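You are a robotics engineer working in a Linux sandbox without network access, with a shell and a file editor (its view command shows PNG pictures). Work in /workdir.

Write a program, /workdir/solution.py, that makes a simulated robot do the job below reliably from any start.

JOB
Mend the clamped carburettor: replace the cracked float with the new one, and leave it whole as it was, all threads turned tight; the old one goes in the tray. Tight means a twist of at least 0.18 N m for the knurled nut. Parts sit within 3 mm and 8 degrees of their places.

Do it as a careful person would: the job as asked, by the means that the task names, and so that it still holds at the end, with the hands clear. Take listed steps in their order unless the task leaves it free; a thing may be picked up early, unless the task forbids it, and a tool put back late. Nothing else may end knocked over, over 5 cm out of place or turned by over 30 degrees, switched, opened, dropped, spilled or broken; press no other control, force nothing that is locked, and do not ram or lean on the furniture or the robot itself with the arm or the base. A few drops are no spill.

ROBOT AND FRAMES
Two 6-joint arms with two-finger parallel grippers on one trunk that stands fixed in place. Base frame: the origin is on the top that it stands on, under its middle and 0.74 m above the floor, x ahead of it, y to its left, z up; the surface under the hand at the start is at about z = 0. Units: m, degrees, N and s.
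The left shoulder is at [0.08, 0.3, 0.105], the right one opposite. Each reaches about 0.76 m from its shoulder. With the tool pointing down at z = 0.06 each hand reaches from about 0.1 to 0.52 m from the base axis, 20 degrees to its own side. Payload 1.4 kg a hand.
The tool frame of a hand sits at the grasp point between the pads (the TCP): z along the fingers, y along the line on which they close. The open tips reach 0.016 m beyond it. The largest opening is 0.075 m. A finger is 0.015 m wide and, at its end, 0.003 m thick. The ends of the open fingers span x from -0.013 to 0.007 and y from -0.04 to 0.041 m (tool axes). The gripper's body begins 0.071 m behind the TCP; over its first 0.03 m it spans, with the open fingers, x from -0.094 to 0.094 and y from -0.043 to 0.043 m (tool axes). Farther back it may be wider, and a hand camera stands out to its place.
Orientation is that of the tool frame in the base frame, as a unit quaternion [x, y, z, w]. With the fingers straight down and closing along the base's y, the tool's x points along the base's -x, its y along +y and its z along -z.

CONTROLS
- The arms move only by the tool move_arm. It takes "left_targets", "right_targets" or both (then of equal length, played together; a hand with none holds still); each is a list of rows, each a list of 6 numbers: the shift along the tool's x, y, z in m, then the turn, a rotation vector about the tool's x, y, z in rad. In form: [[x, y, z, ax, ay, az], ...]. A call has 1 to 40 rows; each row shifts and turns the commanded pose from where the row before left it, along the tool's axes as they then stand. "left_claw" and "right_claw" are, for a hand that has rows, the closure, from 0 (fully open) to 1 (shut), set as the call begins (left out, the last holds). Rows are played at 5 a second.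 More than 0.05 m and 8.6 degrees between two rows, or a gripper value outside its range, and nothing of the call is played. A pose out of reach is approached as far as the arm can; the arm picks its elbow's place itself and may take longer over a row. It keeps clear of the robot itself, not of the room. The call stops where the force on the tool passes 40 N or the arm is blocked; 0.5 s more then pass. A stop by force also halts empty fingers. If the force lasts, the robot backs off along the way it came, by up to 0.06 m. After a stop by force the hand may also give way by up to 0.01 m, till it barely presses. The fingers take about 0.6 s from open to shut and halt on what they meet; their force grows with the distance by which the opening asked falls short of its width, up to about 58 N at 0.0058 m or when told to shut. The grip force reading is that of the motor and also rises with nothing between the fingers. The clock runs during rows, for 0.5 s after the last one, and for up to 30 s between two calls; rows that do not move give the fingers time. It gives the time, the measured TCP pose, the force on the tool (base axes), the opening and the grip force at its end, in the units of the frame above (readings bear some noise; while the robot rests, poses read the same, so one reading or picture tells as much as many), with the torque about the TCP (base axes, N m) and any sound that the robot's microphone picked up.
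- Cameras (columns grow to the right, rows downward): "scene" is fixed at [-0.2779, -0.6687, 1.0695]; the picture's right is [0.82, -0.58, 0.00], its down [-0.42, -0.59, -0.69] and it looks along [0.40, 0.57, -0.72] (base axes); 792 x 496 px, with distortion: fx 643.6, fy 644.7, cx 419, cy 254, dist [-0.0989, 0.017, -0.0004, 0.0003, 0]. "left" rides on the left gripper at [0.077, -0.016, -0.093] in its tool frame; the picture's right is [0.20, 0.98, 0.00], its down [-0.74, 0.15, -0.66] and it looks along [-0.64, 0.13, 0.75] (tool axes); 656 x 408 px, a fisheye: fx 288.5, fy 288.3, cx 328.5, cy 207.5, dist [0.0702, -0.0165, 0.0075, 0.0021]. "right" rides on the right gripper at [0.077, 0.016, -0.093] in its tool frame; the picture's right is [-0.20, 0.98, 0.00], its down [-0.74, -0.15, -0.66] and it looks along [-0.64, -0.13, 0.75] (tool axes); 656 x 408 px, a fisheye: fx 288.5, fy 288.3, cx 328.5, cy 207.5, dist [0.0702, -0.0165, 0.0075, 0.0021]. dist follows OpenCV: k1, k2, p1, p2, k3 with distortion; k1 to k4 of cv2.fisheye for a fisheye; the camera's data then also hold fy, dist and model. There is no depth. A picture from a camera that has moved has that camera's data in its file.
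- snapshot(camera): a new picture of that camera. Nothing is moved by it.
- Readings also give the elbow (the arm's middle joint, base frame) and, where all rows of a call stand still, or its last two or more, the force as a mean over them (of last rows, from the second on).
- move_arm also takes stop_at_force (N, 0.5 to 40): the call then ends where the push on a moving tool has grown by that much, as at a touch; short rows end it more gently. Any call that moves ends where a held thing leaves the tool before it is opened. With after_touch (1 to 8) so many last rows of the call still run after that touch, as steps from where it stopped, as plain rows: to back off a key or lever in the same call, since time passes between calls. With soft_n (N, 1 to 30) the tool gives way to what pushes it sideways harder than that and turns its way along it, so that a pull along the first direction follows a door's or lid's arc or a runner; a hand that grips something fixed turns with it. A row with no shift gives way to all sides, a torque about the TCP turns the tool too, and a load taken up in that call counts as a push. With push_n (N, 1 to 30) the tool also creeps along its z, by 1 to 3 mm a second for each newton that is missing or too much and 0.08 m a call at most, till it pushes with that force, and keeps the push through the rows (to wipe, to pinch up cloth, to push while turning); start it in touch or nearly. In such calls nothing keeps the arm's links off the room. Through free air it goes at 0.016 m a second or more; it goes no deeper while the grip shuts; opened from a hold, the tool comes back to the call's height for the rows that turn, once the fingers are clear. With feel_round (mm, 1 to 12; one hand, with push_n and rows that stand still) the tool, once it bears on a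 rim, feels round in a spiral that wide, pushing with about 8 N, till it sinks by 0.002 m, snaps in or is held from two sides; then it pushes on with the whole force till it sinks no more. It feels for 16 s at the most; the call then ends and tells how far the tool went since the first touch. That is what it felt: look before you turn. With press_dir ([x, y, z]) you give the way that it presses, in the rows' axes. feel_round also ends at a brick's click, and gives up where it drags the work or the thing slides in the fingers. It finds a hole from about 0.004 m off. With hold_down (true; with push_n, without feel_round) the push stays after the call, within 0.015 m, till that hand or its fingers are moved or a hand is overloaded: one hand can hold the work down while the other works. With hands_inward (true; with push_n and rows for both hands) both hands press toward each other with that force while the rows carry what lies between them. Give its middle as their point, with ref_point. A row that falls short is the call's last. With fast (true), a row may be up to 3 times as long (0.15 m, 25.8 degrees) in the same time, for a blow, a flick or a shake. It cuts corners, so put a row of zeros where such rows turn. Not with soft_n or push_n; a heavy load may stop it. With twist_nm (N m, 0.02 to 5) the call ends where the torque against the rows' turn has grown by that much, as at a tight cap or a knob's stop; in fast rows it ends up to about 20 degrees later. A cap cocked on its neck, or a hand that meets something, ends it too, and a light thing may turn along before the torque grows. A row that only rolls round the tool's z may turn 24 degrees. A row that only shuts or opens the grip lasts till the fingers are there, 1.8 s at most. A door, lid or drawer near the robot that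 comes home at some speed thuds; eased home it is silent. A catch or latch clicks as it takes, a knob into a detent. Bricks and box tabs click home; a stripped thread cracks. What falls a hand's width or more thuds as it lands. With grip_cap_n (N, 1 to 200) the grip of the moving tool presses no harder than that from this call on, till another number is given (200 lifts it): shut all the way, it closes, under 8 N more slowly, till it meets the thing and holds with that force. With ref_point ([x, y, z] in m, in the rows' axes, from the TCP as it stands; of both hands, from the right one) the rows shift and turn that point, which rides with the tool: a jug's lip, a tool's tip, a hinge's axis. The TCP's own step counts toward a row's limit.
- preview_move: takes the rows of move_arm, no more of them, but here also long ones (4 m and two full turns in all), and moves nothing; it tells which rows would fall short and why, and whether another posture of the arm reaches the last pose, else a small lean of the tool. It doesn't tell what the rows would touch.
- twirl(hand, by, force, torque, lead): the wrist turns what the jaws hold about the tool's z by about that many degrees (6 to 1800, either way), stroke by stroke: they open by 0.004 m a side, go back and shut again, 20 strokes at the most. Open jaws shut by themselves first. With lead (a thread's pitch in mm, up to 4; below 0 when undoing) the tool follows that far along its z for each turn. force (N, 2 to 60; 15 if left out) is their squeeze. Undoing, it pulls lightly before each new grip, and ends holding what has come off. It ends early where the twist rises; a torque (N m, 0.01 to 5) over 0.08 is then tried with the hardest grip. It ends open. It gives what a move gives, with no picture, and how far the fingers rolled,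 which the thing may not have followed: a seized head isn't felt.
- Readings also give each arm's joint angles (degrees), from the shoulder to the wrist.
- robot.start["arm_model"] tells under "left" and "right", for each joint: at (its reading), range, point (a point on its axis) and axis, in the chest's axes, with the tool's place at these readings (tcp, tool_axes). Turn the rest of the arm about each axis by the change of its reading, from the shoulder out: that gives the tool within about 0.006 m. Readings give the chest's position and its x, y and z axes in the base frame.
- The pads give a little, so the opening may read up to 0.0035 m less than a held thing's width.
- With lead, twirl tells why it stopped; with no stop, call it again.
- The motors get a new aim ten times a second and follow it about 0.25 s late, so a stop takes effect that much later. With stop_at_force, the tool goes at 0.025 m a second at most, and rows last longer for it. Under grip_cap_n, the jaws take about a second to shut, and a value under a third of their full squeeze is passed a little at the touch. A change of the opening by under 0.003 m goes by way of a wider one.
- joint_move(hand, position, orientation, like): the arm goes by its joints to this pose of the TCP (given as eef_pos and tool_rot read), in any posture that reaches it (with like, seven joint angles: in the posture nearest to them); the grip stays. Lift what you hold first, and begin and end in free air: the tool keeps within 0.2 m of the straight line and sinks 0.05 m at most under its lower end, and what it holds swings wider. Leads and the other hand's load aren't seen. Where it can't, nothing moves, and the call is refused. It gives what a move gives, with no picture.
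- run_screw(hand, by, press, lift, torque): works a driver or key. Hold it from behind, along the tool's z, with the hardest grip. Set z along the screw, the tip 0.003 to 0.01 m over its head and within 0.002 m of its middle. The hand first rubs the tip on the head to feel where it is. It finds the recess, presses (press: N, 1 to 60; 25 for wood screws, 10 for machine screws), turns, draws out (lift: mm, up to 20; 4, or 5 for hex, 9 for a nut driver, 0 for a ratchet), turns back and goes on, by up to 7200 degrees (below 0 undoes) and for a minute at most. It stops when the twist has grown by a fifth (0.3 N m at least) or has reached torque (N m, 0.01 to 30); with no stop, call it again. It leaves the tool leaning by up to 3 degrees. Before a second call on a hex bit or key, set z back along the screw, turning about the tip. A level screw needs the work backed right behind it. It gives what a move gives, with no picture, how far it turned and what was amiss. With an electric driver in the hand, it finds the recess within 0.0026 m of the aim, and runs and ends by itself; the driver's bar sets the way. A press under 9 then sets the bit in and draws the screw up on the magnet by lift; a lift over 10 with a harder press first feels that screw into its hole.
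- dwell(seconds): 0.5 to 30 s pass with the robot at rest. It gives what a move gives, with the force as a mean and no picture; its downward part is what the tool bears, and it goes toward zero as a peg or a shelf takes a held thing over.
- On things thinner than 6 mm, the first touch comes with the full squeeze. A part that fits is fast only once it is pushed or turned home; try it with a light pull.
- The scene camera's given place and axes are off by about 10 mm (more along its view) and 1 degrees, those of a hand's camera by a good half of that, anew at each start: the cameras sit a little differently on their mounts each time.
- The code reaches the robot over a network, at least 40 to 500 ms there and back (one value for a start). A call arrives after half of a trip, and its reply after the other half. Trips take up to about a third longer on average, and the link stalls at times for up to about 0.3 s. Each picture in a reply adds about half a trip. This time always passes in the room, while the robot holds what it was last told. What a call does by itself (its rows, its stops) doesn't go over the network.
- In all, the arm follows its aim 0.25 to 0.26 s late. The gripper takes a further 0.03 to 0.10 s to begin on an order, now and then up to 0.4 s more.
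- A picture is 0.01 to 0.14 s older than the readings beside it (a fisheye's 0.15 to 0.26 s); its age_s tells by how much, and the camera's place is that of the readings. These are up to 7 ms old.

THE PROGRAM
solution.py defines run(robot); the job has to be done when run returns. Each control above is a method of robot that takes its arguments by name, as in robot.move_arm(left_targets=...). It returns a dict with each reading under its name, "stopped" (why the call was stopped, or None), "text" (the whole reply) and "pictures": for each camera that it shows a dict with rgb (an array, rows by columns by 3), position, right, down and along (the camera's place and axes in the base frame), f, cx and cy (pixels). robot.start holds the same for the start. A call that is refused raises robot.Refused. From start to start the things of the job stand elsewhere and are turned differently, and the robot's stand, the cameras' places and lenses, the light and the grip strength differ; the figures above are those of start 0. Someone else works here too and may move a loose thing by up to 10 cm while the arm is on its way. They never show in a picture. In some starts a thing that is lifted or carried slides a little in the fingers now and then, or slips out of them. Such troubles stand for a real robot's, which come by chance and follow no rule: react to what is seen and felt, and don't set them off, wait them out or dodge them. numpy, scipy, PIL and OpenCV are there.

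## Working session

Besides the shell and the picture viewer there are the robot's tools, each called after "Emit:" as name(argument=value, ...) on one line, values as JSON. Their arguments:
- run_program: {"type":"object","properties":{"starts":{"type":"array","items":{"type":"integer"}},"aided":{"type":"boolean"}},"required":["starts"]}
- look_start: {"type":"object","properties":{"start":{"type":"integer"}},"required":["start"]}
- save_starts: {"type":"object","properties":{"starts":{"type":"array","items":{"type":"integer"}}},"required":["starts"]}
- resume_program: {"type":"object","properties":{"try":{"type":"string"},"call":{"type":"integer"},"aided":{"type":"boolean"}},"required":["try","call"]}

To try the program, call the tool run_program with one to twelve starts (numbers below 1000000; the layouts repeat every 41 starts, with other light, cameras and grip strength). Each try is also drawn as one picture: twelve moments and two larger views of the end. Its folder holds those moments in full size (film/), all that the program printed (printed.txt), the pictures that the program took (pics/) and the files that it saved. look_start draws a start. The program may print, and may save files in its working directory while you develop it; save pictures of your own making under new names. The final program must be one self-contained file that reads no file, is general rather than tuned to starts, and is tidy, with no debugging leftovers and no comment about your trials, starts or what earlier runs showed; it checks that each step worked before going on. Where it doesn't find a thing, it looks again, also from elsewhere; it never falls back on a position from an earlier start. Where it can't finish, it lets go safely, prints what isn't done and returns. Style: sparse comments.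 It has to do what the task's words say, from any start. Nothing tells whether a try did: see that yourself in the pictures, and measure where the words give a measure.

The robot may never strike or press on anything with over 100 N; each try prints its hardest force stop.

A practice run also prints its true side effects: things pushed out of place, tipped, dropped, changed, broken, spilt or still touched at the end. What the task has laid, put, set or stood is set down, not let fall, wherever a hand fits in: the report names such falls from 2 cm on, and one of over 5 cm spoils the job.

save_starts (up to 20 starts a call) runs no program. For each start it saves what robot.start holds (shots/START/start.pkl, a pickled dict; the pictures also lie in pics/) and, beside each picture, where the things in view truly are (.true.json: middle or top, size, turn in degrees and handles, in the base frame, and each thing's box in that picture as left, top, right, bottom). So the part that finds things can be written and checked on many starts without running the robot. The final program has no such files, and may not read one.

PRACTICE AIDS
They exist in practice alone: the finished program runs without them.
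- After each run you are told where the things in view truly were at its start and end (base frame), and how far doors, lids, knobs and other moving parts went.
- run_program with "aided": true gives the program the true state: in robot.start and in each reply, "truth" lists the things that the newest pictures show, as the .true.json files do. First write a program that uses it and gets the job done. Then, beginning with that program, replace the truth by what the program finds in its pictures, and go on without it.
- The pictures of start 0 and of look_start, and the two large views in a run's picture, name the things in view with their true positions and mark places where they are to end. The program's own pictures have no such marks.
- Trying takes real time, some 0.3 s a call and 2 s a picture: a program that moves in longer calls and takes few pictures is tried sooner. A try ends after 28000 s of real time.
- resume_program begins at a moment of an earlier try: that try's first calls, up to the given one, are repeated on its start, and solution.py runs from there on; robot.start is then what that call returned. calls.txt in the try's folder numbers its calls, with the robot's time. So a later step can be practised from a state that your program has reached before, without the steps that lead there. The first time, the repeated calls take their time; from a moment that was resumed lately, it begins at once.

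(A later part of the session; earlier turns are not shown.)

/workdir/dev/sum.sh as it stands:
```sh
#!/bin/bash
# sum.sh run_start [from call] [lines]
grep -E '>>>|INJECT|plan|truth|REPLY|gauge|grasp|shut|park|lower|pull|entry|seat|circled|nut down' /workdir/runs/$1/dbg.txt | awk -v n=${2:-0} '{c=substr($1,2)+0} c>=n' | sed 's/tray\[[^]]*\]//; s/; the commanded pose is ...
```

Emit:
run_program(starts=[65,68,72,79,80,81,82,83,84,85,86,87], aided=true)

```text
start 65: the program ran to its end; ended at 538 s after 234 calls; force stops 0; side effects: none; picture: runs/036_start65/film.png
truly, at the start (base frame, m): clamped carburettor middle [0.207, -0.067, 0.053], turned -34.0 degrees; new float middle [0.253, 0.1, 0.011], turned 75.0 degrees; float cup middle [0.207, -0.067, 0.083], turned -34.0 degrees; knurled nut middle [0.207, -0.067, 0.107], turned -34.0 degrees; scrap top [0.213, -0.241, 0.004], turned -75.0 degrees; oily cotton waste middle [0.367, -0.284, 0.016]; choke knob middle [0.448, -0.368, 0.054], slid to 0.0 (shut 0.0, open 0.013); stripped carburettor middle [0.493, -0.358, 0.046], turned -70.0 degrees; throttle lever middle [0.47, -0.393, 0.047], turned to -0.0 degrees (shut 0.0, open 75.0); bowl screw middle [0.51, -0.239, 0.003], turned 72.0 degrees; carburettor leaflet middle [0.428, 0.164, 0.133], turned -85.0 degrees; sweet wrapper middle [0.233, 0.409, 0.0], its own corners [[0.211, 0.406, 0.0], [0.249, 0.395, 0.0], [0.255, 0.412, 0.0], [0.216, 0.424, 0.0]], 100% lying open; pebble middle [0.212, 0.397, 0.002], turned -40.0 degrees; twin float middle [0.554, -0.251, 0.009], turned -67.0 degrees; bowl screw middle [0.56, -0.287, 0.003], turned 9.0 degrees; tray middle [0.213, -0.241, 0.012], turned -75.0 degrees
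truly, at the end (base frame, m): clamped carburettor middle [0.207, -0.067, 0.053], turned -34.0 degrees; new float middle [0.208, -0.068, 0.077], turned 113.0 degrees; float cup middle [0.207, -0.068, 0.083], turned -35.0 degrees; knurled nut middle [0.207, -0.067, 0.107], turned 129.0 degrees; cracked float middle [0.214, -0.243, 0.015], turned -133.0 degrees; scrap top [0.213, -0.241, 0.004], turned -75.0 degrees; pebble middle [0.212, 0.397, 0.002], turned -40.0 degrees; sweet wrapper middle [0.233, 0.409, 0.0], its own corners [[0.211, 0.406, 0.0], [0.249, 0.395, 0.0], [0.255, 0.412, 0.0], [0.216, 0.424, 0.0]], 100% lying open; big screwdriver middle [0.307, -0.511, 0.013], turned 33.0 degrees; tray middle [0.213, -0.241, 0.012], turned -75.0 degrees; oily cotton waste middle [0.367, -0.284, 0.016]; choke knob middle [0.448, -0.368, 0.054], slid to 0.0 (shut 0.0, open 0.013); fallen leaf middle [0.02, 0.58, 0.002], turned 153.0 degrees; throttle lever middle [0.47, -0.393, 0.047], turned to -0.0 degrees (shut 0.0, open 75.0); idle screw middle [0.483, -0.402, 0.079], turned to 180.0 degrees (shut 0.0, open 540.0); pilot jet middle [0.495, -0.365, 0.083], turned -70.0 degrees
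truly, parts that move: choke knob slides from 0 (shut) to 13 (open) mm: 0 at the start, 0 to 0 on the way, 0 at the end; throttle lever turns from 0 (shut) to 75 (open) degrees: -0 at the start, -0 to -0 on the way, -0 at the end; idle screw turns from 0 (shut) to 540 (open) degrees: 180 at the start, 180 to 180 on the way, 180 at the end
[229] The nut took a twist of 0.34 N m.
[234] FINISHED
real 761.3847854137421 robot 538.3

start 68: the program ran to its end; ended at 504 s after 243 calls; force stops 0; side effects: none; picture: runs/036_start68/film.png
truly, at the start (base frame, m): clamped carburettor middle [0.107, 0.143, 0.053], turned -77.0 degrees; new float middle [0.322, 0.04, 0.011], turned -35.0 degrees; float cup middle [0.107, 0.143, 0.083], turned -77.0 degrees; knurled nut middle [0.107, 0.143, 0.107], turned -77.0 degrees; scrap top [0.227, -0.158, 0.004], turned -63.0 degrees; idle screw middle [0.483, -0.252, 0.079], turned to 180.0 degrees (shut 0.0, open 540.0); choke knob middle [0.448, -0.218, 0.054], slid to 0.0 (shut 0.0, open 0.013); throttle lever middle [0.47, -0.243, 0.047], turned to -0.0 degrees (shut 0.0, open 75.0); pebble middle [0.212, 0.547, 0.002], turned -40.0 degrees; stripped carburettor middle [0.493, -0.208, 0.046], turned -70.0 degrees; sweet wrapper middle [0.233, 0.559, 0.0], its own corners [[0.211, 0.556, 0.0], [0.249, 0.545, 0.0], [0.255, 0.562, 0.0], [0.216, 0.574, 0.0]], 100% lying open; oily cotton waste middle [0.367, -0.134, 0.016]; carburettor leaflet middle [0.379, 0.312, 0.133], turned -88.0 degrees; float pin middle [0.553, -0.324, 0.001], turned -37.0 degrees; jet needle middle [0.57, -0.289, 0.001], turned -44.0 degrees; big screwdriver middle [0.307, -0.361, 0.013], turned 33.0 degrees
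truly, at the end (base frame, m): clamped carburettor middle [0.107, 0.143, 0.053], turned -77.0 degrees; float cup middle [0.107, 0.144, 0.083], turned 68.0 degrees; knurled nut middle [0.107, 0.143, 0.107], turned 104.0 degrees; cracked float middle [0.23, -0.155, 0.015], turned 21.0 degrees; scrap top [0.227, -0.158, 0.004], turned -63.0 degrees; big screwdriver middle [0.307, -0.361, 0.013], turned 33.0 degrees; carburettor leaflet middle [0.379, 0.312, 0.133], turned -88.0 degrees; sweet wrapper middle [0.233, 0.559, 0.0], its own corners [[0.211, 0.556, 0.0], [0.249, 0.545, 0.0], [0.255, 0.562, 0.0], [0.216, 0.574, 0.0]], 100% lying open; tray middle [0.227, -0.158, 0.012], turned -63.0 degrees; fallen leaf middle [0.484, -0.452, 0.001], turned -120.0 degrees; choke knob middle [0.448, -0.218, 0.054], slid to 0.0 (shut 0.0, open 0.013); idle screw middle [0.483, -0.252, 0.079], turned to 180.0 degrees (shut 0.0, open 540.0); throttle lever middle [0.47, -0.243, 0.047], turned to -0.0 degrees (shut 0.0, open 75.0); oily cotton waste middle [0.367, -0.134, 0.016]; pilot jet middle [0.495, -0.215, 0.083], turned -70.0 degrees; stripped carburettor middle [0.493, -0.208, 0.046], turned -70.0 degrees
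truly, parts that move: idle screw turns from 0 (shut) to 540 (open) degrees: 180 at the start, 180 to 180 on the way, 180 at the end; choke knob slides from 0 (shut) to 13 (open) mm: 0 at the start, 0 to 0 on the way, 0 at the end; throttle lever turns from 0 (shut) to 75 (open) degrees: -0 at the start, -0 to -0 on the way, -0 at the end
[155] Trying again: the nut slipped from the fingers.
[238] The nut took a twist of 0.35 N m.
[243] FINISHED
real 716.9044280052185 robot 504.2

start 72: the program ran to its end; ended at 649 s after 326 calls; force stops 0; side effects: none; picture: runs/036_start72/film.png
truly, at the start (base frame, m): clamped carburettor middle [0.235, -0.012, 0.053], turned -69.0 degrees; new float middle [0.209, 0.153, 0.011], turned -27.0 degrees; float cup middle [0.235, -0.012, 0.083], turned -69.0 degrees; knurled nut middle [0.235, -0.012, 0.107], turned -69.0 degrees; scrap top [0.18, -0.238, 0.004], turned -74.0 degrees; choke knob middle [0.448, -0.318, 0.054], slid to 0.0 (shut 0.0, open 0.013); pilot jet middle [0.495, -0.315, 0.083], turned -70.0 degrees; idle screw middle [0.483, -0.352, 0.079], turned to 180.0 degrees (shut 0.0, open 540.0); throttle lever middle [0.47, -0.343, 0.047], turned to -0.0 degrees (shut 0.0, open 75.0); stripped carburettor middle [0.493, -0.308, 0.046], turned -70.0 degrees; oily cotton waste middle [0.367, -0.234, 0.016]; carburettor leaflet middle [0.427, 0.216, 0.133], turned -89.0 degrees; bowl screw middle [0.51, -0.189, 0.003], turned 72.0 degrees; twin float middle [0.554, -0.201, 0.009], turned -67.0 degrees; plunger nut middle [0.528, -0.164, 0.006], turned -125.0 degrees; pebble middle [0.212, 0.447, 0.002], turned -40.0 degrees
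truly, at the end (base frame, m): clamped carburettor middle [0.235, -0.012, 0.053], turned -69.0 degrees; new float middle [0.234, -0.011, 0.077], turned -77.0 degrees; float cup middle [0.235, -0.012, 0.083], turned -105.0 degrees; knurled nut middle [0.235, -0.012, 0.107], turned -112.0 degrees; cracked float middle [0.178, -0.239, 0.015], turned -162.0 degrees; scrap top [0.18, -0.238, 0.004], turned -74.0 degrees; pebble middle [0.212, 0.447, 0.002], turned -40.0 degrees; sweet wrapper middle [0.233, 0.459, 0.0], its own corners [[0.211, 0.456, 0.0], [0.249, 0.445, 0.0], [0.255, 0.462, 0.0], [0.216, 0.474, 0.0]], 100% lying open; big screwdriver middle [0.307, -0.461, 0.013], turned 33.0 degrees; tray middle [0.18, -0.238, 0.012], turned -74.0 degrees; oily cotton waste middle [0.367, -0.234, 0.016]; carburettor leaflet middle [0.427, 0.216, 0.133], turned -89.0 degrees; choke knob middle [0.448, -0.318, 0.054], slid to 0.0 (shut 0.0, open 0.013); fallen leaf middle [0.02, 0.63, 0.002], turned 153.0 degrees; throttle lever middle [0.47, -0.343, 0.047], turned to -0.0 degrees (shut 0.0, open 75.0); idle screw middle [0.483, -0.352, 0.079], turned to 180.0 degrees (shut 0.0, open 540.0)
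truly, parts that move: choke knob slides from 0 (shut) to 13 (open) mm: 0 at the start, 0 to 0 on the way, 0 at the end; idle screw turns from 0 (shut) to 540 (open) degrees: 180 at the start, 180 to 180 on the way, 180 at the end; throttle lever turns from 0 (shut) to 75 (open) degrees: -0 at the start, -0 to -0 on the way, -0 at the end
[61] Trying again: the nut slipped from the fingers.
[76] Trying again: the nut was not where it had been.
[321] The nut took a twist of 0.35 N m.
[326] FINISHED
real 890.4732763767242 robot 648.9

start 79: the program ran to its end; ended at 445 s after 218 calls; force stops 0; side effects: none; picture: runs/036_start79/film.png
truly, at the start (base frame, m): clamped carburettor middle [0.159, 0.072, 0.053], turned -74.0 degrees; new float middle [0.281, 0.308, 0.011], turned 149.0 degrees; float cup middle [0.159, 0.072, 0.083], turned -74.0 degrees; knurled nut middle [0.159, 0.072, 0.107], turned -74.0 degrees; scrap top [0.179, -0.129, 0.004], turned -120.0 degrees; idle screw middle [0.483, -0.252, 0.079], turned to 180.0 degrees (shut 0.0, open 540.0); choke knob middle [0.448, -0.218, 0.054], slid to 0.0 (shut 0.0, open 0.013); throttle lever middle [0.47, -0.243, 0.047], turned to -0.0 degrees (shut 0.0, open 75.0); carburettor leaflet middle [0.429, 0.325, 0.133], turned -90.0 degrees; stripped carburettor middle [0.493, -0.208, 0.046], turned -70.0 degrees; oily cotton waste middle [0.367, -0.134, 0.016]; float pin middle [0.553, -0.324, 0.001], turned -37.0 degrees; jet needle middle [0.57, -0.289, 0.001], turned -44.0 degrees; big screwdriver middle [0.307, -0.361, 0.013], turned 33.0 degrees; fallen leaf middle [0.484, -0.452, 0.001], turned -120.0 degrees; float bowl middle [0.572, -0.396, 0.02], turned -48.0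 degrees
truly, at the end (base frame, m): clamped carburettor middle [0.159, 0.072, 0.053], turned -74.0 degrees; float cup middle [0.158, 0.072, 0.083], turned -74.0 degrees; knurled nut middle [0.159, 0.072, 0.107], turned 101.0 degrees; cracked float middle [0.184, -0.132, 0.015], turned -54.0 degrees; big screwdriver middle [0.307, -0.361, 0.013], turned 33.0 degrees; sweet wrapper middle [0.233, 0.559, 0.0], its own corners [[0.211, 0.556, 0.0], [0.249, 0.545, 0.0], [0.255, 0.562, 0.0], [0.216, 0.574, 0.0]], 100% lying open; carburettor leaflet middle [0.429, 0.325, 0.133], turned -90.0 degrees; tray middle [0.179, -0.129, 0.012], turned -120.0 degrees; choke knob middle [0.448, -0.218, 0.054], slid to 0.0 (shut 0.0, open 0.013); fallen leaf middle [0.484, -0.452, 0.001], turned -120.0 degrees; idle screw middle [0.483, -0.252, 0.079], turned to 180.0 degrees (shut 0.0, open 540.0); throttle lever middle [0.47, -0.243, 0.047], turned to -0.0 degrees (shut 0.0, open 75.0); oily cotton waste middle [0.367, -0.134, 0.016]; pilot jet middle [0.495, -0.215, 0.083], turned -70.0 degrees; stripped carburettor middle [0.493, -0.208, 0.046], turned -70.0 degrees; fallen leaf middle [0.02, 0.73, 0.002], turned 153.0 degrees
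truly, parts that move: idle screw turns from 0 (shut) to 540 (open) degrees: 180 at the start, 180 to 180 on the way, 180 at the end; choke knob slides from 0 (shut) to 13 (open) mm: 0 at the start, 0 to 0 on the way, 0 at the end; throttle lever turns from 0 (shut) to 75 (open) degrees: -0 at the start, -0 to -0 on the way, -0 at the end
[213] The nut took a twist of 0.35 N m.
[218] FINISHED
real 664.4808340072632 robot 445.2

start 80: the program ran to its end; ended at 428 s after 222 calls; force stops 0; side effects: none; picture: runs/036_start80/film.png
truly, at the start (base frame, m): clamped carburettor middle [0.132, 0.159, 0.053], turned -157.0 degrees; new float middle [0.254, 0.181, 0.011], turned -31.0 degrees; float cup middle [0.132, 0.159, 0.083], turned -157.0 degrees; knurled nut middle [0.132, 0.159, 0.107], turned -157.0 degrees; idle screw middle [0.483, -0.252, 0.079], turned to 180.0 degrees (shut 0.0, open 540.0); choke knob middle [0.448, -0.218, 0.054], slid to 0.0 (shut 0.0, open 0.013); throttle lever middle [0.47, -0.243, 0.047], turned to -0.0 degrees (shut 0.0, open 75.0); pilot jet middle [0.495, -0.215, 0.083], turned -70.0 degrees; carburettor leaflet middle [0.43, 0.337, 0.133], turned -92.0 degrees; stripped carburettor middle [0.493, -0.208, 0.046], turned -70.0 degrees; oily cotton waste middle [0.367, -0.134, 0.016]; float pin middle [0.553, -0.324, 0.001], turned -37.0 degrees; jet needle middle [0.57, -0.289, 0.001], turned -44.0 degrees; big screwdriver middle [0.307, -0.361, 0.013], turned 33.0 degrees; fallen leaf middle [0.484, -0.452, 0.001], turned -120.0 degrees; float bowl middle [0.572, -0.396, 0.02], turned -48.0 degrees
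truly, at the end (base frame, m): clamped carburettor middle [0.132, 0.159, 0.053], turned -157.0 degrees; float cup middle [0.132, 0.159, 0.083], turned -14.0 degrees; knurled nut middle [0.132, 0.159, 0.107], turned 5.0 degrees; big screwdriver middle [0.307, -0.361, 0.013], turned 33.0 degrees; sweet wrapper middle [0.233, 0.559, 0.0], its own corners [[0.211, 0.556, 0.0], [0.249, 0.545, 0.0], [0.255, 0.562, 0.0], [0.216, 0.574, 0.0]], 100% lying open; carburettor leaflet middle [0.43, 0.337, 0.133], turned -92.0 degrees; tray middle [0.198, -0.109, 0.012], turned -77.0 degrees; choke knob middle [0.448, -0.218, 0.054], slid to 0.0 (shut 0.0, open 0.013); fallen leaf middle [0.484, -0.452, 0.001], turned -120.0 degrees; idle screw middle [0.483, -0.252, 0.079], turned to 180.0 degrees (shut 0.0, open 540.0); throttle lever middle [0.47, -0.243, 0.047], turned to -0.0 degrees (shut 0.0, open 75.0); oily cotton waste middle [0.367, -0.134, 0.016]; pilot jet middle [0.495, -0.215, 0.083], turned -70.0 degrees; stripped carburettor middle [0.493, -0.208, 0.046], turned -70.0 degrees; fallen leaf middle [0.02, 0.73, 0.002], turned 153.0 degrees; float pin middle [0.553, -0.324, 0.001], turned -37.0 degrees
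truly, parts that move: idle screw turns from 0 (shut) to 540 (open) degrees: 180 at the start, 180 to 180 on the way, 180 at the end; choke knob slides from 0 (shut) to 13 (open) mm: 0 at the start, 0 to 0 on the way, 0 at the end; throttle lever turns from 0 (shut) to 75 (open) degrees: -0 at the start, -0 to -0 on the way, -0 at the end
[217] The nut took a twist of 0.35 N m.
[222] FINISHED
real 664.4026863574982 robot 428.1

start 81: the program ran to its end; ended at 539 s after 263 calls; force stops 0; side effects: none; picture: runs/036_start81/film.png
truly, at the start (base frame, m): clamped carburettor middle [0.217, 0.026, 0.053], turned -105.0 degrees; new float middle [0.264, 0.228, 0.011], turned -44.0 degrees; float cup middle [0.217, 0.026, 0.083], turned -105.0 degrees; knurled nut middle [0.217, 0.026, 0.107], turned -105.0 degrees; scrap top [0.215, -0.188, 0.004], turned -101.0 degrees; choke knob middle [0.448, -0.318, 0.054], slid to 0.0 (shut 0.0, open 0.013); pilot jet middle [0.495, -0.315, 0.083], turned -70.0 degrees; idle screw middle [0.483, -0.352, 0.079], turned to 180.0 degrees (shut 0.0, open 540.0); throttle lever middle [0.47, -0.343, 0.047], turned to -0.0 degrees (shut 0.0, open 75.0); oily cotton waste middle [0.367, -0.234, 0.016]; stripped carburettor middle [0.493, -0.308, 0.046], turned -70.0 degrees; carburettor leaflet middle [0.425, 0.213, 0.133], turned -96.0 degrees; bowl screw middle [0.51, -0.189, 0.003], turned 72.0 degrees; bowl screw middle [0.56, -0.237, 0.003], turned 9.0 degrees; twin float middle [0.554, -0.201, 0.009], turned -67.0 degrees; plunger nut middle [0.528, -0.164, 0.006], turned -125.0 degrees
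truly, at the end (base frame, m): clamped carburettor middle [0.218, 0.026, 0.053], turned -105.0 degrees; float cup middle [0.218, 0.027, 0.083], turned -112.0 degrees; knurled nut middle [0.218, 0.026, 0.107], turned 49.0 degrees; cracked float middle [0.221, -0.193, 0.015], turned -134.0 degrees; scrap top [0.219, -0.193, 0.004], turned -101.0 degrees; pebble middle [0.212, 0.447, 0.002], turned -40.0 degrees; sweet wrapper middle [0.233, 0.459, 0.0], its own corners [[0.211, 0.456, 0.0], [0.249, 0.445, 0.0], [0.255, 0.462, 0.0], [0.216, 0.474, 0.0]], 100% lying open; big screwdriver middle [0.307, -0.461, 0.013], turned 33.0 degrees; tray middle [0.219, -0.193, 0.012], turned -101.0 degrees; oily cotton waste middle [0.367, -0.234, 0.016]; choke knob middle [0.448, -0.318, 0.054], slid to 0.0 (shut 0.0, open 0.013); throttle lever middle [0.47, -0.343, 0.047], turned to -0.0 degrees (shut 0.0, open 75.0); idle screw middle [0.483, -0.352, 0.079], turned to 180.0 degrees (shut 0.0, open 540.0); fallen leaf middle [0.02, 0.63, 0.002], turned 153.0 degrees; pilot jet middle [0.495, -0.315, 0.083], turned -70.0 degrees; carburettor leaflet middle [0.425, 0.213, 0.133], turned -96.0 degrees
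truly, parts that move: choke knob slides from 0 (shut) to 13 (open) mm: 0 at the start, 0 to 0 on the way, 0 at the end; idle screw turns from 0 (shut) to 540 (open) degrees: 180 at the start, 180 to 180 on the way, 180 at the end; throttle lever turns from 0 (shut) to 75 (open) degrees: -0 at the start, -0 to -0 on the way, -0 at the end
[85] Trying again: the tray is out of the left hand's reach.
[111] Trying again: the cracked float was not where it had been.
[258] The nut took a twist of 0.38 N m.
[263] FINISHED
real 793.3132348060608 robot 538.5

start 82: the program ran to its end; ended at 470 s after 242 calls; force stops 0; side effects: none; picture: runs/036_start82/film.png
truly, at the start (base frame, m): clamped carburettor middle [0.172, 0.03, 0.053], turned -94.0 degrees; new float middle [0.234, 0.359, 0.011], turned -141.0 degrees; float cup middle [0.172, 0.03, 0.083], turned -94.0 degrees; knurled nut middle [0.172, 0.03, 0.107], turned -94.0 degrees; scrap top [0.216, -0.15, 0.004], turned -100.0 degrees; idle screw middle [0.483, -0.252, 0.079], turned to 180.0 degrees (shut 0.0, open 540.0); choke knob middle [0.448, -0.218, 0.054], slid to 0.0 (shut 0.0, open 0.013); carburettor leaflet middle [0.417, 0.315, 0.133], turned -83.0 degrees; throttle lever middle [0.47, -0.243, 0.047], turned to -0.0 degrees (shut 0.0, open 75.0); stripped carburettor middle [0.493, -0.208, 0.046], turned -70.0 degrees; oily cotton waste middle [0.367, -0.134, 0.016]; float pin middle [0.553, -0.324, 0.001], turned -37.0 degrees; jet needle middle [0.57, -0.289, 0.001], turned -44.0 degrees; big screwdriver middle [0.307, -0.361, 0.013], turned 33.0 degrees; fallen leaf middle [0.484, -0.452, 0.001], turned -120.0 degrees; float bowl middle [0.572, -0.396, 0.02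], turned -48.0 degrees
truly, at the end (base frame, m): clamped carburettor middle [0.172, 0.03, 0.053], turned -94.0 degrees; float cup middle [0.172, 0.03, 0.083], turned -50.0 degrees; knurled nut middle [0.172, 0.03, 0.107], turned 87.0 degrees; cracked float middle [0.22, -0.15, 0.015], turned -123.0 degrees; scrap top [0.216, -0.15, 0.004], turned -100.0 degrees; big screwdriver middle [0.307, -0.361, 0.013], turned 33.0 degrees; carburettor leaflet middle [0.417, 0.315, 0.133], turned -83.0 degrees; tray middle [0.216, -0.15, 0.012], turned -100.0 degrees; choke knob middle [0.448, -0.218, 0.054], slid to 0.0 (shut 0.0, open 0.013); fallen leaf middle [0.484, -0.452, 0.001], turned -120.0 degrees; idle screw middle [0.483, -0.252, 0.079], turned to 180.0 degrees (shut 0.0, open 540.0); throttle lever middle [0.47, -0.243, 0.047], turned to -0.0 degrees (shut 0.0, open 75.0); oily cotton waste middle [0.367, -0.134, 0.016]; pilot jet middle [0.495, -0.215, 0.083], turned -70.0 degrees; stripped carburettor middle [0.493, -0.208, 0.046], turned -70.0 degrees; fallen leaf middle [0.02, 0.73, 0.002], turned 153.0 degrees
truly, parts that move: idle screw turns from 0 (shut) to 540 (open) degrees: 180 at the start, 180 to 180 on the way, 180 at the end; choke knob slides from 0 (shut) to 13 (open) mm: 0 at the start, 0 to 0 on the way, 0 at the end; throttle lever turns from 0 (shut) to 75 (open) degrees: -0 at the start, -0 to -0 on the way, -0 at the end
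[157] Trying again: the nut has been moved.
[237] The nut took a twist of 0.35 N m.
[242] FINISHED
real 682.0525670051575 robot 469.8

start 83: the program ran to its end; ended at 466 s after 226 calls; force stops 0; side effects: none; picture: runs/036_start83/film.png
truly, at the start (base frame, m): clamped carburettor middle [0.203, 0.025, 0.053], turned -147.0 degrees; new float middle [0.173, 0.235, 0.011], turned -52.0 degrees; float cup middle [0.203, 0.025, 0.083], turned -147.0 degrees; knurled nut middle [0.203, 0.025, 0.107], turned -147.0 degrees; scrap top [0.224, -0.238, 0.004], turned -115.0 degrees; choke knob middle [0.448, -0.318, 0.054], slid to 0.0 (shut 0.0, open 0.013); pilot jet middle [0.495, -0.315, 0.083], turned -70.0 degrees; idle screw middle [0.483, -0.352, 0.079], turned to 180.0 degrees (shut 0.0, open 540.0); throttle lever middle [0.47, -0.343, 0.047], turned to -0.0 degrees (shut 0.0, open 75.0); oily cotton waste middle [0.367, -0.234, 0.016]; carburettor leaflet middle [0.398, 0.216, 0.133], turned -91.0 degrees; stripped carburettor middle [0.493, -0.308, 0.046], turned -70.0 degrees; bowl screw middle [0.51, -0.189, 0.003], turned 72.0 degrees; bowl screw middle [0.56, -0.237, 0.003], turned 9.0 degrees; twin float middle [0.554, -0.201, 0.009], turned -67.0 degrees; tray middle [0.224, -0.238, 0.012], turned -115.0 degrees
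truly, at the end (base frame, m): clamped carburettor middle [0.203, 0.025, 0.053], turned -147.0 degrees; float cup middle [0.203, 0.025, 0.083], turned -161.0 degrees; knurled nut middle [0.203, 0.025, 0.107], turned -5.0 degrees; cracked float middle [0.223, -0.24, 0.015], turned -141.0 degrees; scrap top [0.224, -0.238, 0.004], turned -115.0 degrees; sweet wrapper middle [0.233, 0.459, 0.0], its own corners [[0.211, 0.456, 0.0], [0.249, 0.445, 0.0], [0.255, 0.462, 0.0], [0.216, 0.474, 0.0]], 100% lying open; big screwdriver middle [0.307, -0.461, 0.013], turned 33.0 degrees; tray middle [0.224, -0.238, 0.012], turned -115.0 degrees; carburettor leaflet middle [0.398, 0.216, 0.133], turned -91.0 degrees; oily cotton waste middle [0.367, -0.234, 0.016]; choke knob middle [0.448, -0.318, 0.054], slid to 0.0 (shut 0.0, open 0.013); fallen leaf middle [0.02, 0.63, 0.002], turned 153.0 degrees; throttle lever middle [0.47, -0.343, 0.047], turned to -0.0 degrees (shut 0.0, open 75.0); idle screw middle [0.483, -0.352, 0.079], turned to 180.0 degrees (shut 0.0, open 540.0); pilot jet middle [0.495, -0.315, 0.083], turned -70.0 degrees; stripped carburettor middle [0.493, -0.308, 0.046], turned -70.0 degrees
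truly, parts that move: choke knob slides from 0 (shut) to 13 (open) mm: 0 at the start, 0 to 0 on the way, 0 at the end; idle screw turns from 0 (shut) to 540 (open) degrees: 180 at the start, 180 to 180 on the way, 180 at the end; throttle lever turns from 0 (shut) to 75 (open) degrees: -0 at the start, -0 to -0 on the way, -0 at the end
[221] The nut took a twist of 0.34 N m.
[226] FINISHED
real 655.0771191120148 robot 465.9

start 84: the program ran to its end; ended at 507 s after 234 calls; force stops 0; side effects: none; picture: runs/036_start84/film.png
truly, at the start (base frame, m): clamped carburettor middle [0.151, 0.01, 0.053], turned -87.0 degrees; new float middle [0.38, -0.062, 0.011], turned 155.0 degrees; float cup middle [0.151, 0.01, 0.083], turned -87.0 degrees; knurled nut middle [0.151, 0.01, 0.107], turned -87.0 degrees; scrap top [0.23, -0.157, 0.004], turned -107.0 degrees; choke knob middle [0.448, -0.268, 0.054], slid to 0.0 (shut 0.0, open 0.013); idle screw middle [0.483, -0.302, 0.079], turned to 180.0 degrees (shut 0.0, open 540.0); throttle lever middle [0.47, -0.293, 0.047], turned to -0.0 degrees (shut 0.0, open 75.0); pilot jet middle [0.495, -0.265, 0.083], turned -70.0 degrees; carburettor leaflet middle [0.428, 0.267, 0.133], turned -91.0 degrees; stripped carburettor middle [0.493, -0.258, 0.046], turned -70.0 degrees; oily cotton waste middle [0.367, -0.184, 0.016]; jet needle middle [0.57, -0.339, 0.001], turned -44.0 degrees; bowl screw middle [0.51, -0.139, 0.003], turned 72.0 degrees; big screwdriver middle [0.307, -0.411, 0.013], turned 33.0 degrees; twin float middle [0.554, -0.151, 0.009], turned -67.0 degrees
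truly, at the end (base frame, m): clamped carburettor middle [0.151, 0.01, 0.053], turned -87.0 degrees; float cup middle [0.15, 0.01, 0.083], turned -94.0 degrees; knurled nut middle [0.151, 0.01, 0.107], turned 53.0 degrees; cracked float middle [0.232, -0.161, 0.015], turned -176.0 degrees; scrap top [0.23, -0.157, 0.004], turned -107.0 degrees; big screwdriver middle [0.307, -0.411, 0.013], turned 33.0 degrees; pebble middle [0.212, 0.497, 0.002], turned -40.0 degrees; sweet wrapper middle [0.233, 0.509, 0.0], its own corners [[0.211, 0.506, 0.0], [0.249, 0.495, 0.0], [0.255, 0.512, 0.0], [0.216, 0.524, 0.0]], 100% lying open; tray middle [0.23, -0.157, 0.012], turned -107.0 degrees; carburettor leaflet middle [0.428, 0.267, 0.133], turned -91.0 degrees; choke knob middle [0.448, -0.268, 0.054], slid to 0.0 (shut 0.0, open 0.013); oily cotton waste middle [0.367, -0.184, 0.016]; throttle lever middle [0.47, -0.293, 0.047], turned to -0.0 degrees (shut 0.0, open 75.0); idle screw middle [0.483, -0.302, 0.079], turned to 180.0 degrees (shut 0.0, open 540.0); pilot jet middle [0.495, -0.265, 0.083], turned -70.0 degrees; fallen leaf middle [0.484, -0.502, 0.001], turned -120.0 degrees
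truly, parts that move: choke knob slides from 0 (shut) to 13 (open) mm: 0 at the start, 0 to 0 on the way, 0 at the end; idle screw turns from 0 (shut) to 540 (open) degrees: 180 at the start, 180 to 180 on the way, 180 at the end; throttle lever turns from 0 (shut) to 75 (open) degrees: -0 at the start, -0 to -0 on the way, -0 at the end
[229] The nut took a twist of 0.39 N m.
[234] FINISHED
real 721.818163394928 robot 507.2

start 85: the program ran to its end; ended at 463 s after 227 calls; force stops 0; side effects: none; picture: runs/036_start85/film.png
truly, at the start (base frame, m): clamped carburettor middle [0.168, 0.059, 0.053], turned -112.0 degrees; new float middle [0.173, 0.198, 0.011], turned 138.0 degrees; float cup middle [0.168, 0.059, 0.083], turned -112.0 degrees; knurled nut middle [0.168, 0.059, 0.107], turned -112.0 degrees; scrap top [0.18, -0.135, 0.004], turned -105.0 degrees; idle screw middle [0.483, -0.252, 0.079], turned to 180.0 degrees (shut 0.0, open 540.0); choke knob middle [0.448, -0.218, 0.054], slid to 0.0 (shut 0.0, open 0.013); throttle lever middle [0.47, -0.243, 0.047], turned to -0.0 degrees (shut 0.0, open 75.0); carburettor leaflet middle [0.409, 0.324, 0.133], turned -105.0 degrees; stripped carburettor middle [0.493, -0.208, 0.046], turned -70.0 degrees; oily cotton waste middle [0.367, -0.134, 0.016]; float pin middle [0.553, -0.324, 0.001], turned -37.0 degrees; jet needle middle [0.57, -0.289, 0.001], turned -44.0 degrees; big screwdriver middle [0.307, -0.361, 0.013], turned 33.0 degrees; fallen leaf middle [0.484, -0.452, 0.001], turned -120.0 degrees; float bowl middle [0.572, -0.396, 0.02], turned -48.0 degrees
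truly, at the end (base frame, m): clamped carburettor middle [0.168, 0.059, 0.053], turned -112.0 degrees; float cup middle [0.169, 0.059, 0.083], turned -109.0 degrees; knurled nut middle [0.168, 0.059, 0.107], turned 63.0 degrees; cracked float middle [0.184, -0.135, 0.015], turned -61.0 degrees; scrap top [0.18, -0.135, 0.004], turned -105.0 degrees; big screwdriver middle [0.307, -0.361, 0.013], turned 33.0 degrees; carburettor leaflet middle [0.409, 0.324, 0.133], turned -105.0 degrees; tray middle [0.18, -0.135, 0.012], turned -105.0 degrees; choke knob middle [0.448, -0.218, 0.054], slid to 0.0 (shut 0.0, open 0.013); idle screw middle [0.483, -0.252, 0.079], turned to 180.0 degrees (shut 0.0, open 540.0); throttle lever middle [0.47, -0.243, 0.047], turned to -0.0 degrees (shut 0.0, open 75.0); oily cotton waste middle [0.367, -0.134, 0.016]; pilot jet middle [0.495, -0.215, 0.083], turned -70.0 degrees; stripped carburettor middle [0.493, -0.208, 0.046], turned -70.0 degrees; float pin middle [0.553, -0.324, 0.001], turned -37.0 degrees; float bowl middle [0.572, -0.396, 0.02], turned -48.0 degrees
truly, parts that move: idle screw turns from 0 (shut) to 540 (open) degrees: 180 at the start, 180 to 180 on the way, 180 at the end; choke knob slides from 0 (shut) to 13 (open) mm: 0 at the start, 0 to 0 on the way, 0 at the end; throttle lever turns from 0 (shut) to 75 (open) degrees: -0 at the start, -0 to -0 on the way, -0 at the end; spares box right side turns from 90 (shut) to 0 (open) degrees: -0 at the start, -0 to -0 on the way, -0 at the end; spares box right back ear turns from 90 (shut) to 0 (open) degrees: 0 at the start, 0 to 0 on the way, 0 at the end; spares box right front ear turns from 90 (shut) to 0 (open) degrees: -0 at the start, -0 to -0 on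 the way, -0 at the end; spares box right lid wing turns from 90 (shut) to 0 (open) degrees: 0 at the start, 0 to 0 on the way, 0 at the end
[222] The nut took a twist of 0.39 N m.
[227] FINISHED
real 681.7760941982269 robot 463.1

start 86: the program ran to its end; ended at 443 s after 230 calls; force stops 0; side effects: none; picture: runs/036_start86/film.png
truly, at the start (base frame, m): clamped carburettor middle [0.091, 0.12, 0.053], turned -102.0 degrees; new float middle [0.22, 0.251, 0.011], turned -149.0 degrees; float cup middle [0.091, 0.12, 0.083], turned -102.0 degrees; knurled nut middle [0.091, 0.12, 0.107], turned -102.0 degrees; scrap top [0.229, -0.063, 0.004], turned -80.0 degrees; idle screw middle [0.483, -0.252, 0.079], turned to 180.0 degrees (shut 0.0, open 540.0); choke knob middle [0.448, -0.218, 0.054], slid to 0.0 (shut 0.0, open 0.013); throttle lever middle [0.47, -0.243, 0.047], turned to -0.0 degrees (shut 0.0, open 75.0); carburettor leaflet middle [0.413, 0.358, 0.133], turned -74.0 degrees; stripped carburettor middle [0.493, -0.208, 0.046], turned -70.0 degrees; oily cotton waste middle [0.367, -0.134, 0.016]; float pin middle [0.553, -0.324, 0.001], turned -37.0 degrees; jet needle middle [0.57, -0.289, 0.001], turned -44.0 degrees; big screwdriver middle [0.307, -0.361, 0.013], turned 33.0 degrees; fallen leaf middle [0.484, -0.452, 0.001], turned -120.0 degrees; float bowl middle [0.572, -0.396, 0.02], turned -48.0 degrees
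truly, at the end (base frame, m): clamped carburettor middle [0.091, 0.12, 0.053], turned -102.0 degrees; float cup middle [0.09, 0.121, 0.083], turned -57.0 degrees; knurled nut middle [0.091, 0.12, 0.107], turned 59.0 degrees; cracked float middle [0.228, -0.063, 0.015], turned -88.0 degrees; scrap top [0.229, -0.063, 0.004], turned -80.0 degrees; big screwdriver middle [0.307, -0.361, 0.013], turned 33.0 degrees; carburettor leaflet middle [0.413, 0.358, 0.133], turned -74.0 degrees; choke knob middle [0.448, -0.218, 0.054], slid to 0.0 (shut 0.0, open 0.013); fallen leaf middle [0.484, -0.452, 0.001], turned -120.0 degrees; idle screw middle [0.483, -0.252, 0.079], turned to 180.0 degrees (shut 0.0, open 540.0); throttle lever middle [0.47, -0.243, 0.047], turned to -0.0 degrees (shut 0.0, open 75.0); oily cotton waste middle [0.367, -0.134, 0.016]; tray middle [0.229, -0.063, 0.012], turned -80.0 degrees; pilot jet middle [0.495, -0.215, 0.083], turned -70.0 degrees; fallen leaf middle [0.02, 0.73, 0.002], turned 153.0 degrees; stripped carburettor middle [0.493, -0.208, 0.046], turned -70.0 degrees
truly, parts that move: idle screw turns from 0 (shut) to 540 (open) degrees: 180 at the start, 180 to 180 on the way, 180 at the end; choke knob slides from 0 (shut) to 13 (open) mm: 0 at the start, 0 to 0 on the way, 0 at the end; throttle lever turns from 0 (shut) to 75 (open) degrees: -0 at the start, -0 to -0 on the way, -0 at the end
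[197] Trying again: the fingers missed the nut.
[225] The nut took a twist of 0.37 N m.
[230] FINISHED
real 681.2269818782806 robot 442.5

start 87: the program ran to its end; ended at 579 s after 238 calls; force stops 0; side effects: none; picture: runs/036_start87/film.png
truly, at the start (base frame, m): clamped carburettor middle [0.129, -0.035, 0.053], turned -86.0 degrees; new float middle [0.243, 0.088, 0.011], turned -123.0 degrees; float cup middle [0.129, -0.035, 0.083], turned -86.0 degrees; knurled nut middle [0.129, -0.035, 0.107], turned -86.0 degrees; scrap top [0.214, -0.211, 0.004], turned -70.0 degrees; oily cotton waste middle [0.367, -0.284, 0.016]; choke knob middle [0.448, -0.368, 0.054], slid to 0.0 (shut 0.0, open 0.013); pilot jet middle [0.495, -0.365, 0.083], turned -70.0 degrees; carburettor leaflet middle [0.417, 0.214, 0.133], turned -96.0 degrees; stripped carburettor middle [0.493, -0.358, 0.046], turned -70.0 degrees; throttle lever middle [0.47, -0.393, 0.047], turned to -0.0 degrees (shut 0.0, open 75.0); idle screw middle [0.483, -0.402, 0.079], turned to 180.0 degrees (shut 0.0, open 540.0); bowl screw middle [0.51, -0.239, 0.003], turned 72.0 degrees; sweet wrapper middle [0.233, 0.409, 0.0], its own corners [[0.211, 0.406, 0.0], [0.249, 0.395, 0.0], [0.255, 0.412, 0.0], [0.216, 0.424, 0.0]], 100% lying open; pebble middle [0.212, 0.397, 0.002], turned -40.0 degrees; twin float middle [0.554, -0.251, 0.009], turned -67.0 degrees
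truly, at the end (base frame, m): clamped carburettor middle [0.128, -0.036, 0.053], turned -86.0 degrees; new float middle [0.129, -0.036, 0.077], turned -78.0 degrees; float cup middle [0.129, -0.035, 0.083], turned -83.0 degrees; knurled nut middle [0.128, -0.036, 0.107], turned 85.0 degrees; cracked float middle [0.214, -0.215, 0.015], turned 166.0 degrees; scrap top [0.214, -0.211, 0.004], turned -70.0 degrees; pebble middle [0.212, 0.397, 0.002], turned -40.0 degrees; sweet wrapper middle [0.233, 0.409, 0.0], its own corners [[0.211, 0.406, 0.0], [0.249, 0.395, 0.0], [0.255, 0.412, 0.0], [0.216, 0.424, 0.0]], 100% lying open; big screwdriver middle [0.307, -0.511, 0.013], turned 33.0 degrees; tray middle [0.214, -0.211, 0.012], turned -70.0 degrees; oily cotton waste middle [0.367, -0.284, 0.016]; fallen leaf middle [0.02, 0.58, 0.002], turned 153.0 degrees; carburettor leaflet middle [0.417, 0.214, 0.133], turned -96.0 degrees; choke knob middle [0.448, -0.368, 0.054], slid to 0.0 (shut 0.0, open 0.013); throttle lever middle [0.47, -0.393, 0.047], turned to -0.0 degrees (shut 0.0, open 75.0); idle screw middle [0.483, -0.402, 0.079], turned to 180.0 degrees (shut 0.0, open 540.0)
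truly, parts that move: choke knob slides from 0 (shut) to 13 (open) mm: 0 at the start, 0 to 0 on the way, 0 at the end; throttle lever turns from 0 (shut) to 75 (open) degrees: -0 at the start, -0 to -0 on the way, -0 at the end; idle screw turns from 0 (shut) to 540 (open) degrees: 180 at the start, 180 to 180 on the way, 180 at the end
[233] The nut took a twist of 0.35 N m.
[238] FINISHED
real 814.5635464191437 robot 578.8
```

```bash
cd /workdir; grep truth runs/036_start80/dbg.txt | tail -1; echo; grep -E '^\[(18[5-9]|19[0-9]|20[0-3]) ' runs/036_start86/dbg.txt | grep -v -E 'merit|offsets|carb fit' | cut -c1-170; echo; dev/sum.sh 036_start81 78 45; echo;  dev/sum.sh 036_start82 148 14
```

```text
[220 423]   truth float[132, 159, 66] knurl[132, 159, 99] tray[198, -109, 0]

[185 362] shut nut 0.025
[186 365] stroke 1 lift 1.998 sag -0.304 [ 3.2 -0.4  0.1] [-0.15 -0.12  0.09] [ 6.88 -0.13]
[188 371] shut nut 0.025
[189 374] stroke 1 lift 1.442 sag -0.132 [4.  0.5 0.9] [-0.2  -0.08  0.01] [ 7.02 -0.15]
[191 380] shut nut 0.026
[192 383] stroke 1 lift 0.887 sag 0.709 [ 3.9 -0.6  0.3] [-0.12 -0.06  0.04] [7.51 0.18]
[194 388] shut nut 0.025
[195 391] stroke 1 lift 0.331 sag -0.491 [ 4.  -0.6  0.2] [-0.16 -0.11  0.07] [7.35 0.18]
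[197 398] shut nut 0.0
[197 398] >>> Trying again: the fingers missed the nut.
[201 401]   truth new[90, 121, 66] float[90, 121, 66] knurl[91, 120, 100] crack[228, -63, 4] tray[229, -63, 0]
[201 401] sight left off by [-0.49  0.33 -0.1 ]
[201 401] gauge nut 0.818 77 [-0.01 -0.   -0.3 ] 0.77
[203 406] shut nut 0.025

[79 183] grasp cracked float miss [ 0.88  1.   -0.02] [ 0.3 -0.7 -0.7]
[80 185] shut cracked float 0.039
[82 188]   truth new[264, 228, 0] float[248, 336, 0] knurl[185, 174, 0] crack[218, 27, 118] 
[85 194]   truth new[264, 228, 0] float[248, 336, 0] knurl[185, 174, 0] crack[224, -153, 97]T8 
[85 194] >>> Trying again: the tray is out of the left hand's reach.
[88 200]   truth new[264, 228, 0] float[248, 336, 0] knurl[185, 174, 0] crack[114, -88, 110]T6 
[88 200] park cracked float [ 0.12 -0.08] pitch -1.146
[89 205] lower -0.009 height 5.703 [-0.9 -2.2  7.7]
[96 220]   truth new[264, 228, 0] float[248, 336, 0] knurl[185, 174, 0] crack[114, -85, 0] 
[111 242] >>> Trying again: the cracked float was not where it had been.
[115 245] plan cracked float 48.91 0.0 [ 0. -0.  1.]
[121 255] grasp cracked float miss [ 0.02  0.38 -0.92] [-1.2  0.2  1.7]
[122 256] shut cracked float 0.04
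[125 262]   truth new[264, 228, 0] float[248, 336, 0] knurl[185, 174, 0] crack[228, -181, 109]T2 
[128 265]   truth new[264, 228, 0] float[248, 336, 0] knurl[185, 174, 0] crack[216, -190, 64]T2 
[129 269] lower -0.009 height 2.143 [ 1.4  1.5 11.8]
[133 274]   truth new[264, 228, 0] float[248, 336, 0] knurl[185, 174, 0] crack[221, -193, 4] 
[139 283] plan new float -125.157 0.0 [-0.  0.  1.]
[145 295] grasp new float miss [-1.41  0.45 -1.79] [ 0.6 -0.2  0.2]
[146 297] shut new float 0.039
[149 304]   truth new[215, 23, 121] float[248, 336, 0] knurl[185, 174, 0] crack[221, -193, 4] 
[153 314] entry [-0.13 -0.85 96.84] [ 0.5 -1.2 -0.9]
[154 317] seat [-1.34 -1.98 66.91] [ 0.2 -0.5  6.1]
[159 321]   truth new[217, 25, 66] float[248, 336, 0] knurl[185, 174, 0] crack[221, -193, 4] 
[159 321] gauge new float 0.731 108 [-0.63 -0.06  0.96] 0.673
[163 326] plan cup 10.625 0.0 [-0.01 -0.    1.  ]
[169 335] grasp cup miss [0.94 0.55 0.14] [0.1 0.3 0.5]
[170 337] shut cup 0.05
[173 343]   truth new[217, 25, 66] float[214, 24, 119]T2 knurl[185, 174, 0] crack[221, -193, 4] 
[175 345]   truth new[217, 25, 66] float[216, 25, 90] knurl[185, 174, 0] crack[221, -193, 4] 
[177 350] entry [-0.8  -0.95 65.12] [ 1.1 -0.6  1.7]
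[178 351] seat [-0.57 -1.31 64.68] [ 0.4 -2.1  3.6]
[183 356]   truth new[217, 27, 66] float[217, 27, 66] knurl[185, 174, 0] crack[221, -193, 4] 
[183 356] gauge cup 0.826 144 [ 0.02  0.03 -0.03] 0.73
[187 359] plan nut -1.506 0.0 [ 0. -0.  1.]
[193 368] grasp nut miss [-0.21  0.26 -0.98] [-0.1  0.8 -1.1]
[194 370] shut nut 0.025
[197 376]   truth new[217, 27, 66] float[217, 27, 66] knurl[218, 29, 126] crack[221, -193, 4] 
[199 380] nut down [ -0.51  -2.31 106.98] [ 0.3 -1.1  3.8]
[201 387] pull 0.448 [  1.1   2.8 -10.2]
[206 397]   truth new[217, 27, 66] float[217, 27, 66] knurl[217, 26, 105] crack[221, -193, 4] 
[206 397] gauge nut 0.869 84 [-0.   -0.    5.54] 0.779
[208 402] shut nut 0.025
[211 412] shut nut 0.026
[214 422] shut nut 0.025

[150 280]   truth new[172, 30, 66] float[172, 30, 66] knurl[242, 159, 0] crack[220, -150, 4] 
[150 280] gauge cup 0.884 155 [0.02 0.02 0.05] 0.828
[154 283] plan nut -38.839 0.0 [ 0. -0.  1.]
[157 286]   truth new[172, 30, 66] float[172, 30, 66] knurl[243, 239, 0] crack[220, -150, 4] 
[157 286] >>> Trying again: the nut has been moved.
[160 289]   truth new[172, 30, 66] float[172, 30, 66] knurl[242, 257, 0] crack[220, -150, 4] 
[161 289] plan nut -44.835 0.0 [ 0.   -0.01  1.  ]
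[167 298] grasp nut miss [ 0.62 -0.03  0.05] [ 0.4 -0.6  0. ]
[168 300] shut nut 0.025
[171 308]   truth new[172, 30, 66] float[172, 30, 66] knurl[171, 32, 125]T2 crack[220, -150, 4] 
[173 313] nut down [ -0.79   0.04 105.48] [ 2.  -1.1  3.9]
[175 319] pull 0.778 [ 1.5  2.7 -8.6]
[180 328]   truth new[172, 30, 66] float[172, 30, 66] knurl[172, 30, 105] crack[220, -150, 4] 
[180 328] gauge nut 0.882 85 [0.   0.   5.34] 0.794
```

```bash
cd /workdir; grep truth runs/036_start80/dbg.txt | grep crack | tail -2; grep -E 'stroke|gauge nut|pull|nut down|sight' runs/036_start86/dbg.txt | tail -22 | cut -c1-150; echo; grep -E '^\[96 ' runs/036_start81/dbg.txt | grep -v -E '\] merit' | cut -c1-170 | head; for f in runs/036*/dbg.txt; do echo $f $(grep stroke $f | sed -E 's/.*\[ *([-0-9.]+) +([-0-9.]+) *\]$/\1 \2/' | awk '{d=sqrt($1*$1+$2*$2); printf "%.0f ", d}'); done
```

```text
[163 299]   truth float[132, 159, 66] knurl[132, 159, 105] crack[197, -110, 4] tray[198, -109, 0]
[202 399]   truth float[132, 159, 66] knurl[132, 159, 99] crack[197, -110, 4] tray[198, -109, 0]
[155 283] sight left off by [-2.14 -2.8  -2.89]
[158 290] nut down [  0.55  -0.75 105.48] [ 1.8 -1.4  7.2]
[160 296] pull 0.729 [  3.8  -1.2 -10.8]
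[165 305] sight left off by [ 0.68  0.07 -0.18]
[165 305] gauge nut 0.87 77 [-0.    0.    5.33] 0.795
[168 313] stroke 1 lift 5.331 sag -1.414 [ 3.8 -0.6 -0.4] [-0.19 -0.11  0.05] [ 5.63 -0.38]
[171 322] stroke 1 lift 4.776 sag -0.916 [ 4.3 -0.3  1.4] [-0.19 -0.1   0.05] [9.01 0.78]
[174 331] stroke 1 lift 4.22 sag -0.74 [ 3.3  0.9 -0.6] [-0.17 -0.11  0.12] [8.45 0.25]
[177 339] stroke 1 lift 3.664 sag 0.624 [3.9 0.  0.8] [-0.2  -0.13  0.02] [7.73 0.09]
[180 348] stroke 1 lift 3.109 sag -0.103 [ 5.  -0.4  0.4] [-0.14 -0.09  0.06] [7.85 0.3 ]
[183 357] stroke 1 lift 2.553 sag -0.514 [ 4.3  0.3 -0.6] [-0.21 -0.11  0.06] [8.27 0.52]
[186 365] stroke 1 lift 1.998 sag -0.304 [ 3.2 -0.4  0.1] [-0.15 -0.12  0.09] [ 6.88 -0.13]
[189 374] stroke 1 lift 1.442 sag -0.132 [4.  0.5 0.9] [-0.2  -0.08  0.01] [ 7.02 -0.15]
[192 383] stroke 1 lift 0.887 sag 0.709 [ 3.9 -0.6  0.3] [-0.12 -0.06  0.04] [7.51 0.18]
[195 391] stroke 1 lift 0.331 sag -0.491 [ 4.  -0.6  0.2] [-0.16 -0.11  0.07] [7.35 0.18]
[201 401] sight left off by [-0.49  0.33 -0.1 ]
[201 401] gauge nut 0.818 77 [-0.01 -0.   -0.3 ] 0.77
[204 407] stroke 1 lift -0.296 sag -0.533 [ 0.9 -0.6  0.6] [-0.08  0.01 -0.1 ] [ 1.87 -0.28]
[210 413] sight left off by [1.67 0.49 2.06]
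[210 413] gauge nut 0.909 77 [ 0.    0.   -0.14] 0.867
[228 437] sight left off by [2.1  1.01 0.66]
[228 437] gauge nut 0.795 78 [ 0.    0.   -0.28] 0.805

[96 220]   truth new[264, 228, 0] float[248, 336, 0] knurl[185, 174, 0] crack[114, -85, 0] tray[215, -188, 0]
[96 220] plate 0.603 [0.21 0.04] 165.0
[96 220] carb fit 0 0.96 [0.84 0.98 0.99] 256
[96 220] sight right off by [-6.36 10.61  2.34]
[96 220] carb [208.33  23.03] 72.818 [ 2.23  0.83 -0.38  0.98  2.18  1.26] [-0.8   0.59 -0.29  4.5   0.42  0.93]
[96 220] offsets [-0.8   0.59 -0.29  4.5   0.42  0.93]
runs/036_start65/dbg.txt 5 7 5 5 6 6 6 6 5 6 5 4 4 5 5 5 6 5 5 5 5 5 4
runs/036_start68/dbg.txt 7 5 5 5 5 6 6 6 6 6 6 10 5 4 4 4 4 4 4 4 4 4 1
runs/036_start72/dbg.txt 6 8 7 7 7 7 7 7 7 7 7 5 3 3 3 3 3 3 3 3 3 3 1
runs/036_start79/dbg.txt 8 8 8 8 9 8 8 9 9 9 9 7 6 8 8 8 7 8 7 8 8 8 1
runs/036_start80/dbg.txt 5 5 4 6 3 7 4 7 4 7 3 6 5 6 8 8 8 8 8 9 8 8 2
runs/036_start81/dbg.txt 4 7 5 5 5 5 4 5 5 5 5 6 2 4 3 3 3 3 3 3 4 3 1
runs/036_start82/dbg.txt 5 6 6 6 6 5 6 6 7 5 6 4 0 2 3 2 2 2 1 2 2 1 2
runs/036_start83/dbg.txt 4 7 8 7 7 7 8 8 7 7 8 7 2 4 3 3 4 3 2 4 3 3 1
runs/036_start84/dbg.txt 4 7 5 5 6 5 6 5 6 6 5 5 1 4 2 3 3 3 2 3 3 3 1
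runs/036_start85/dbg.txt 3 5 3 4 3 4 3 3 4 3 3 4 1 5 1 4 1 3 2 3 2 2 1
runs/036_start86/dbg.txt 9 11 11 11 11 11 11 11 11 12 11 6 6 9 8 8 8 8 7 7 8 7 2
runs/036_start87/dbg.txt 2 6 3 6 4 6 3 6 4 7 3 6 2 2 1 4 2 2 1 2 1 2 1
```

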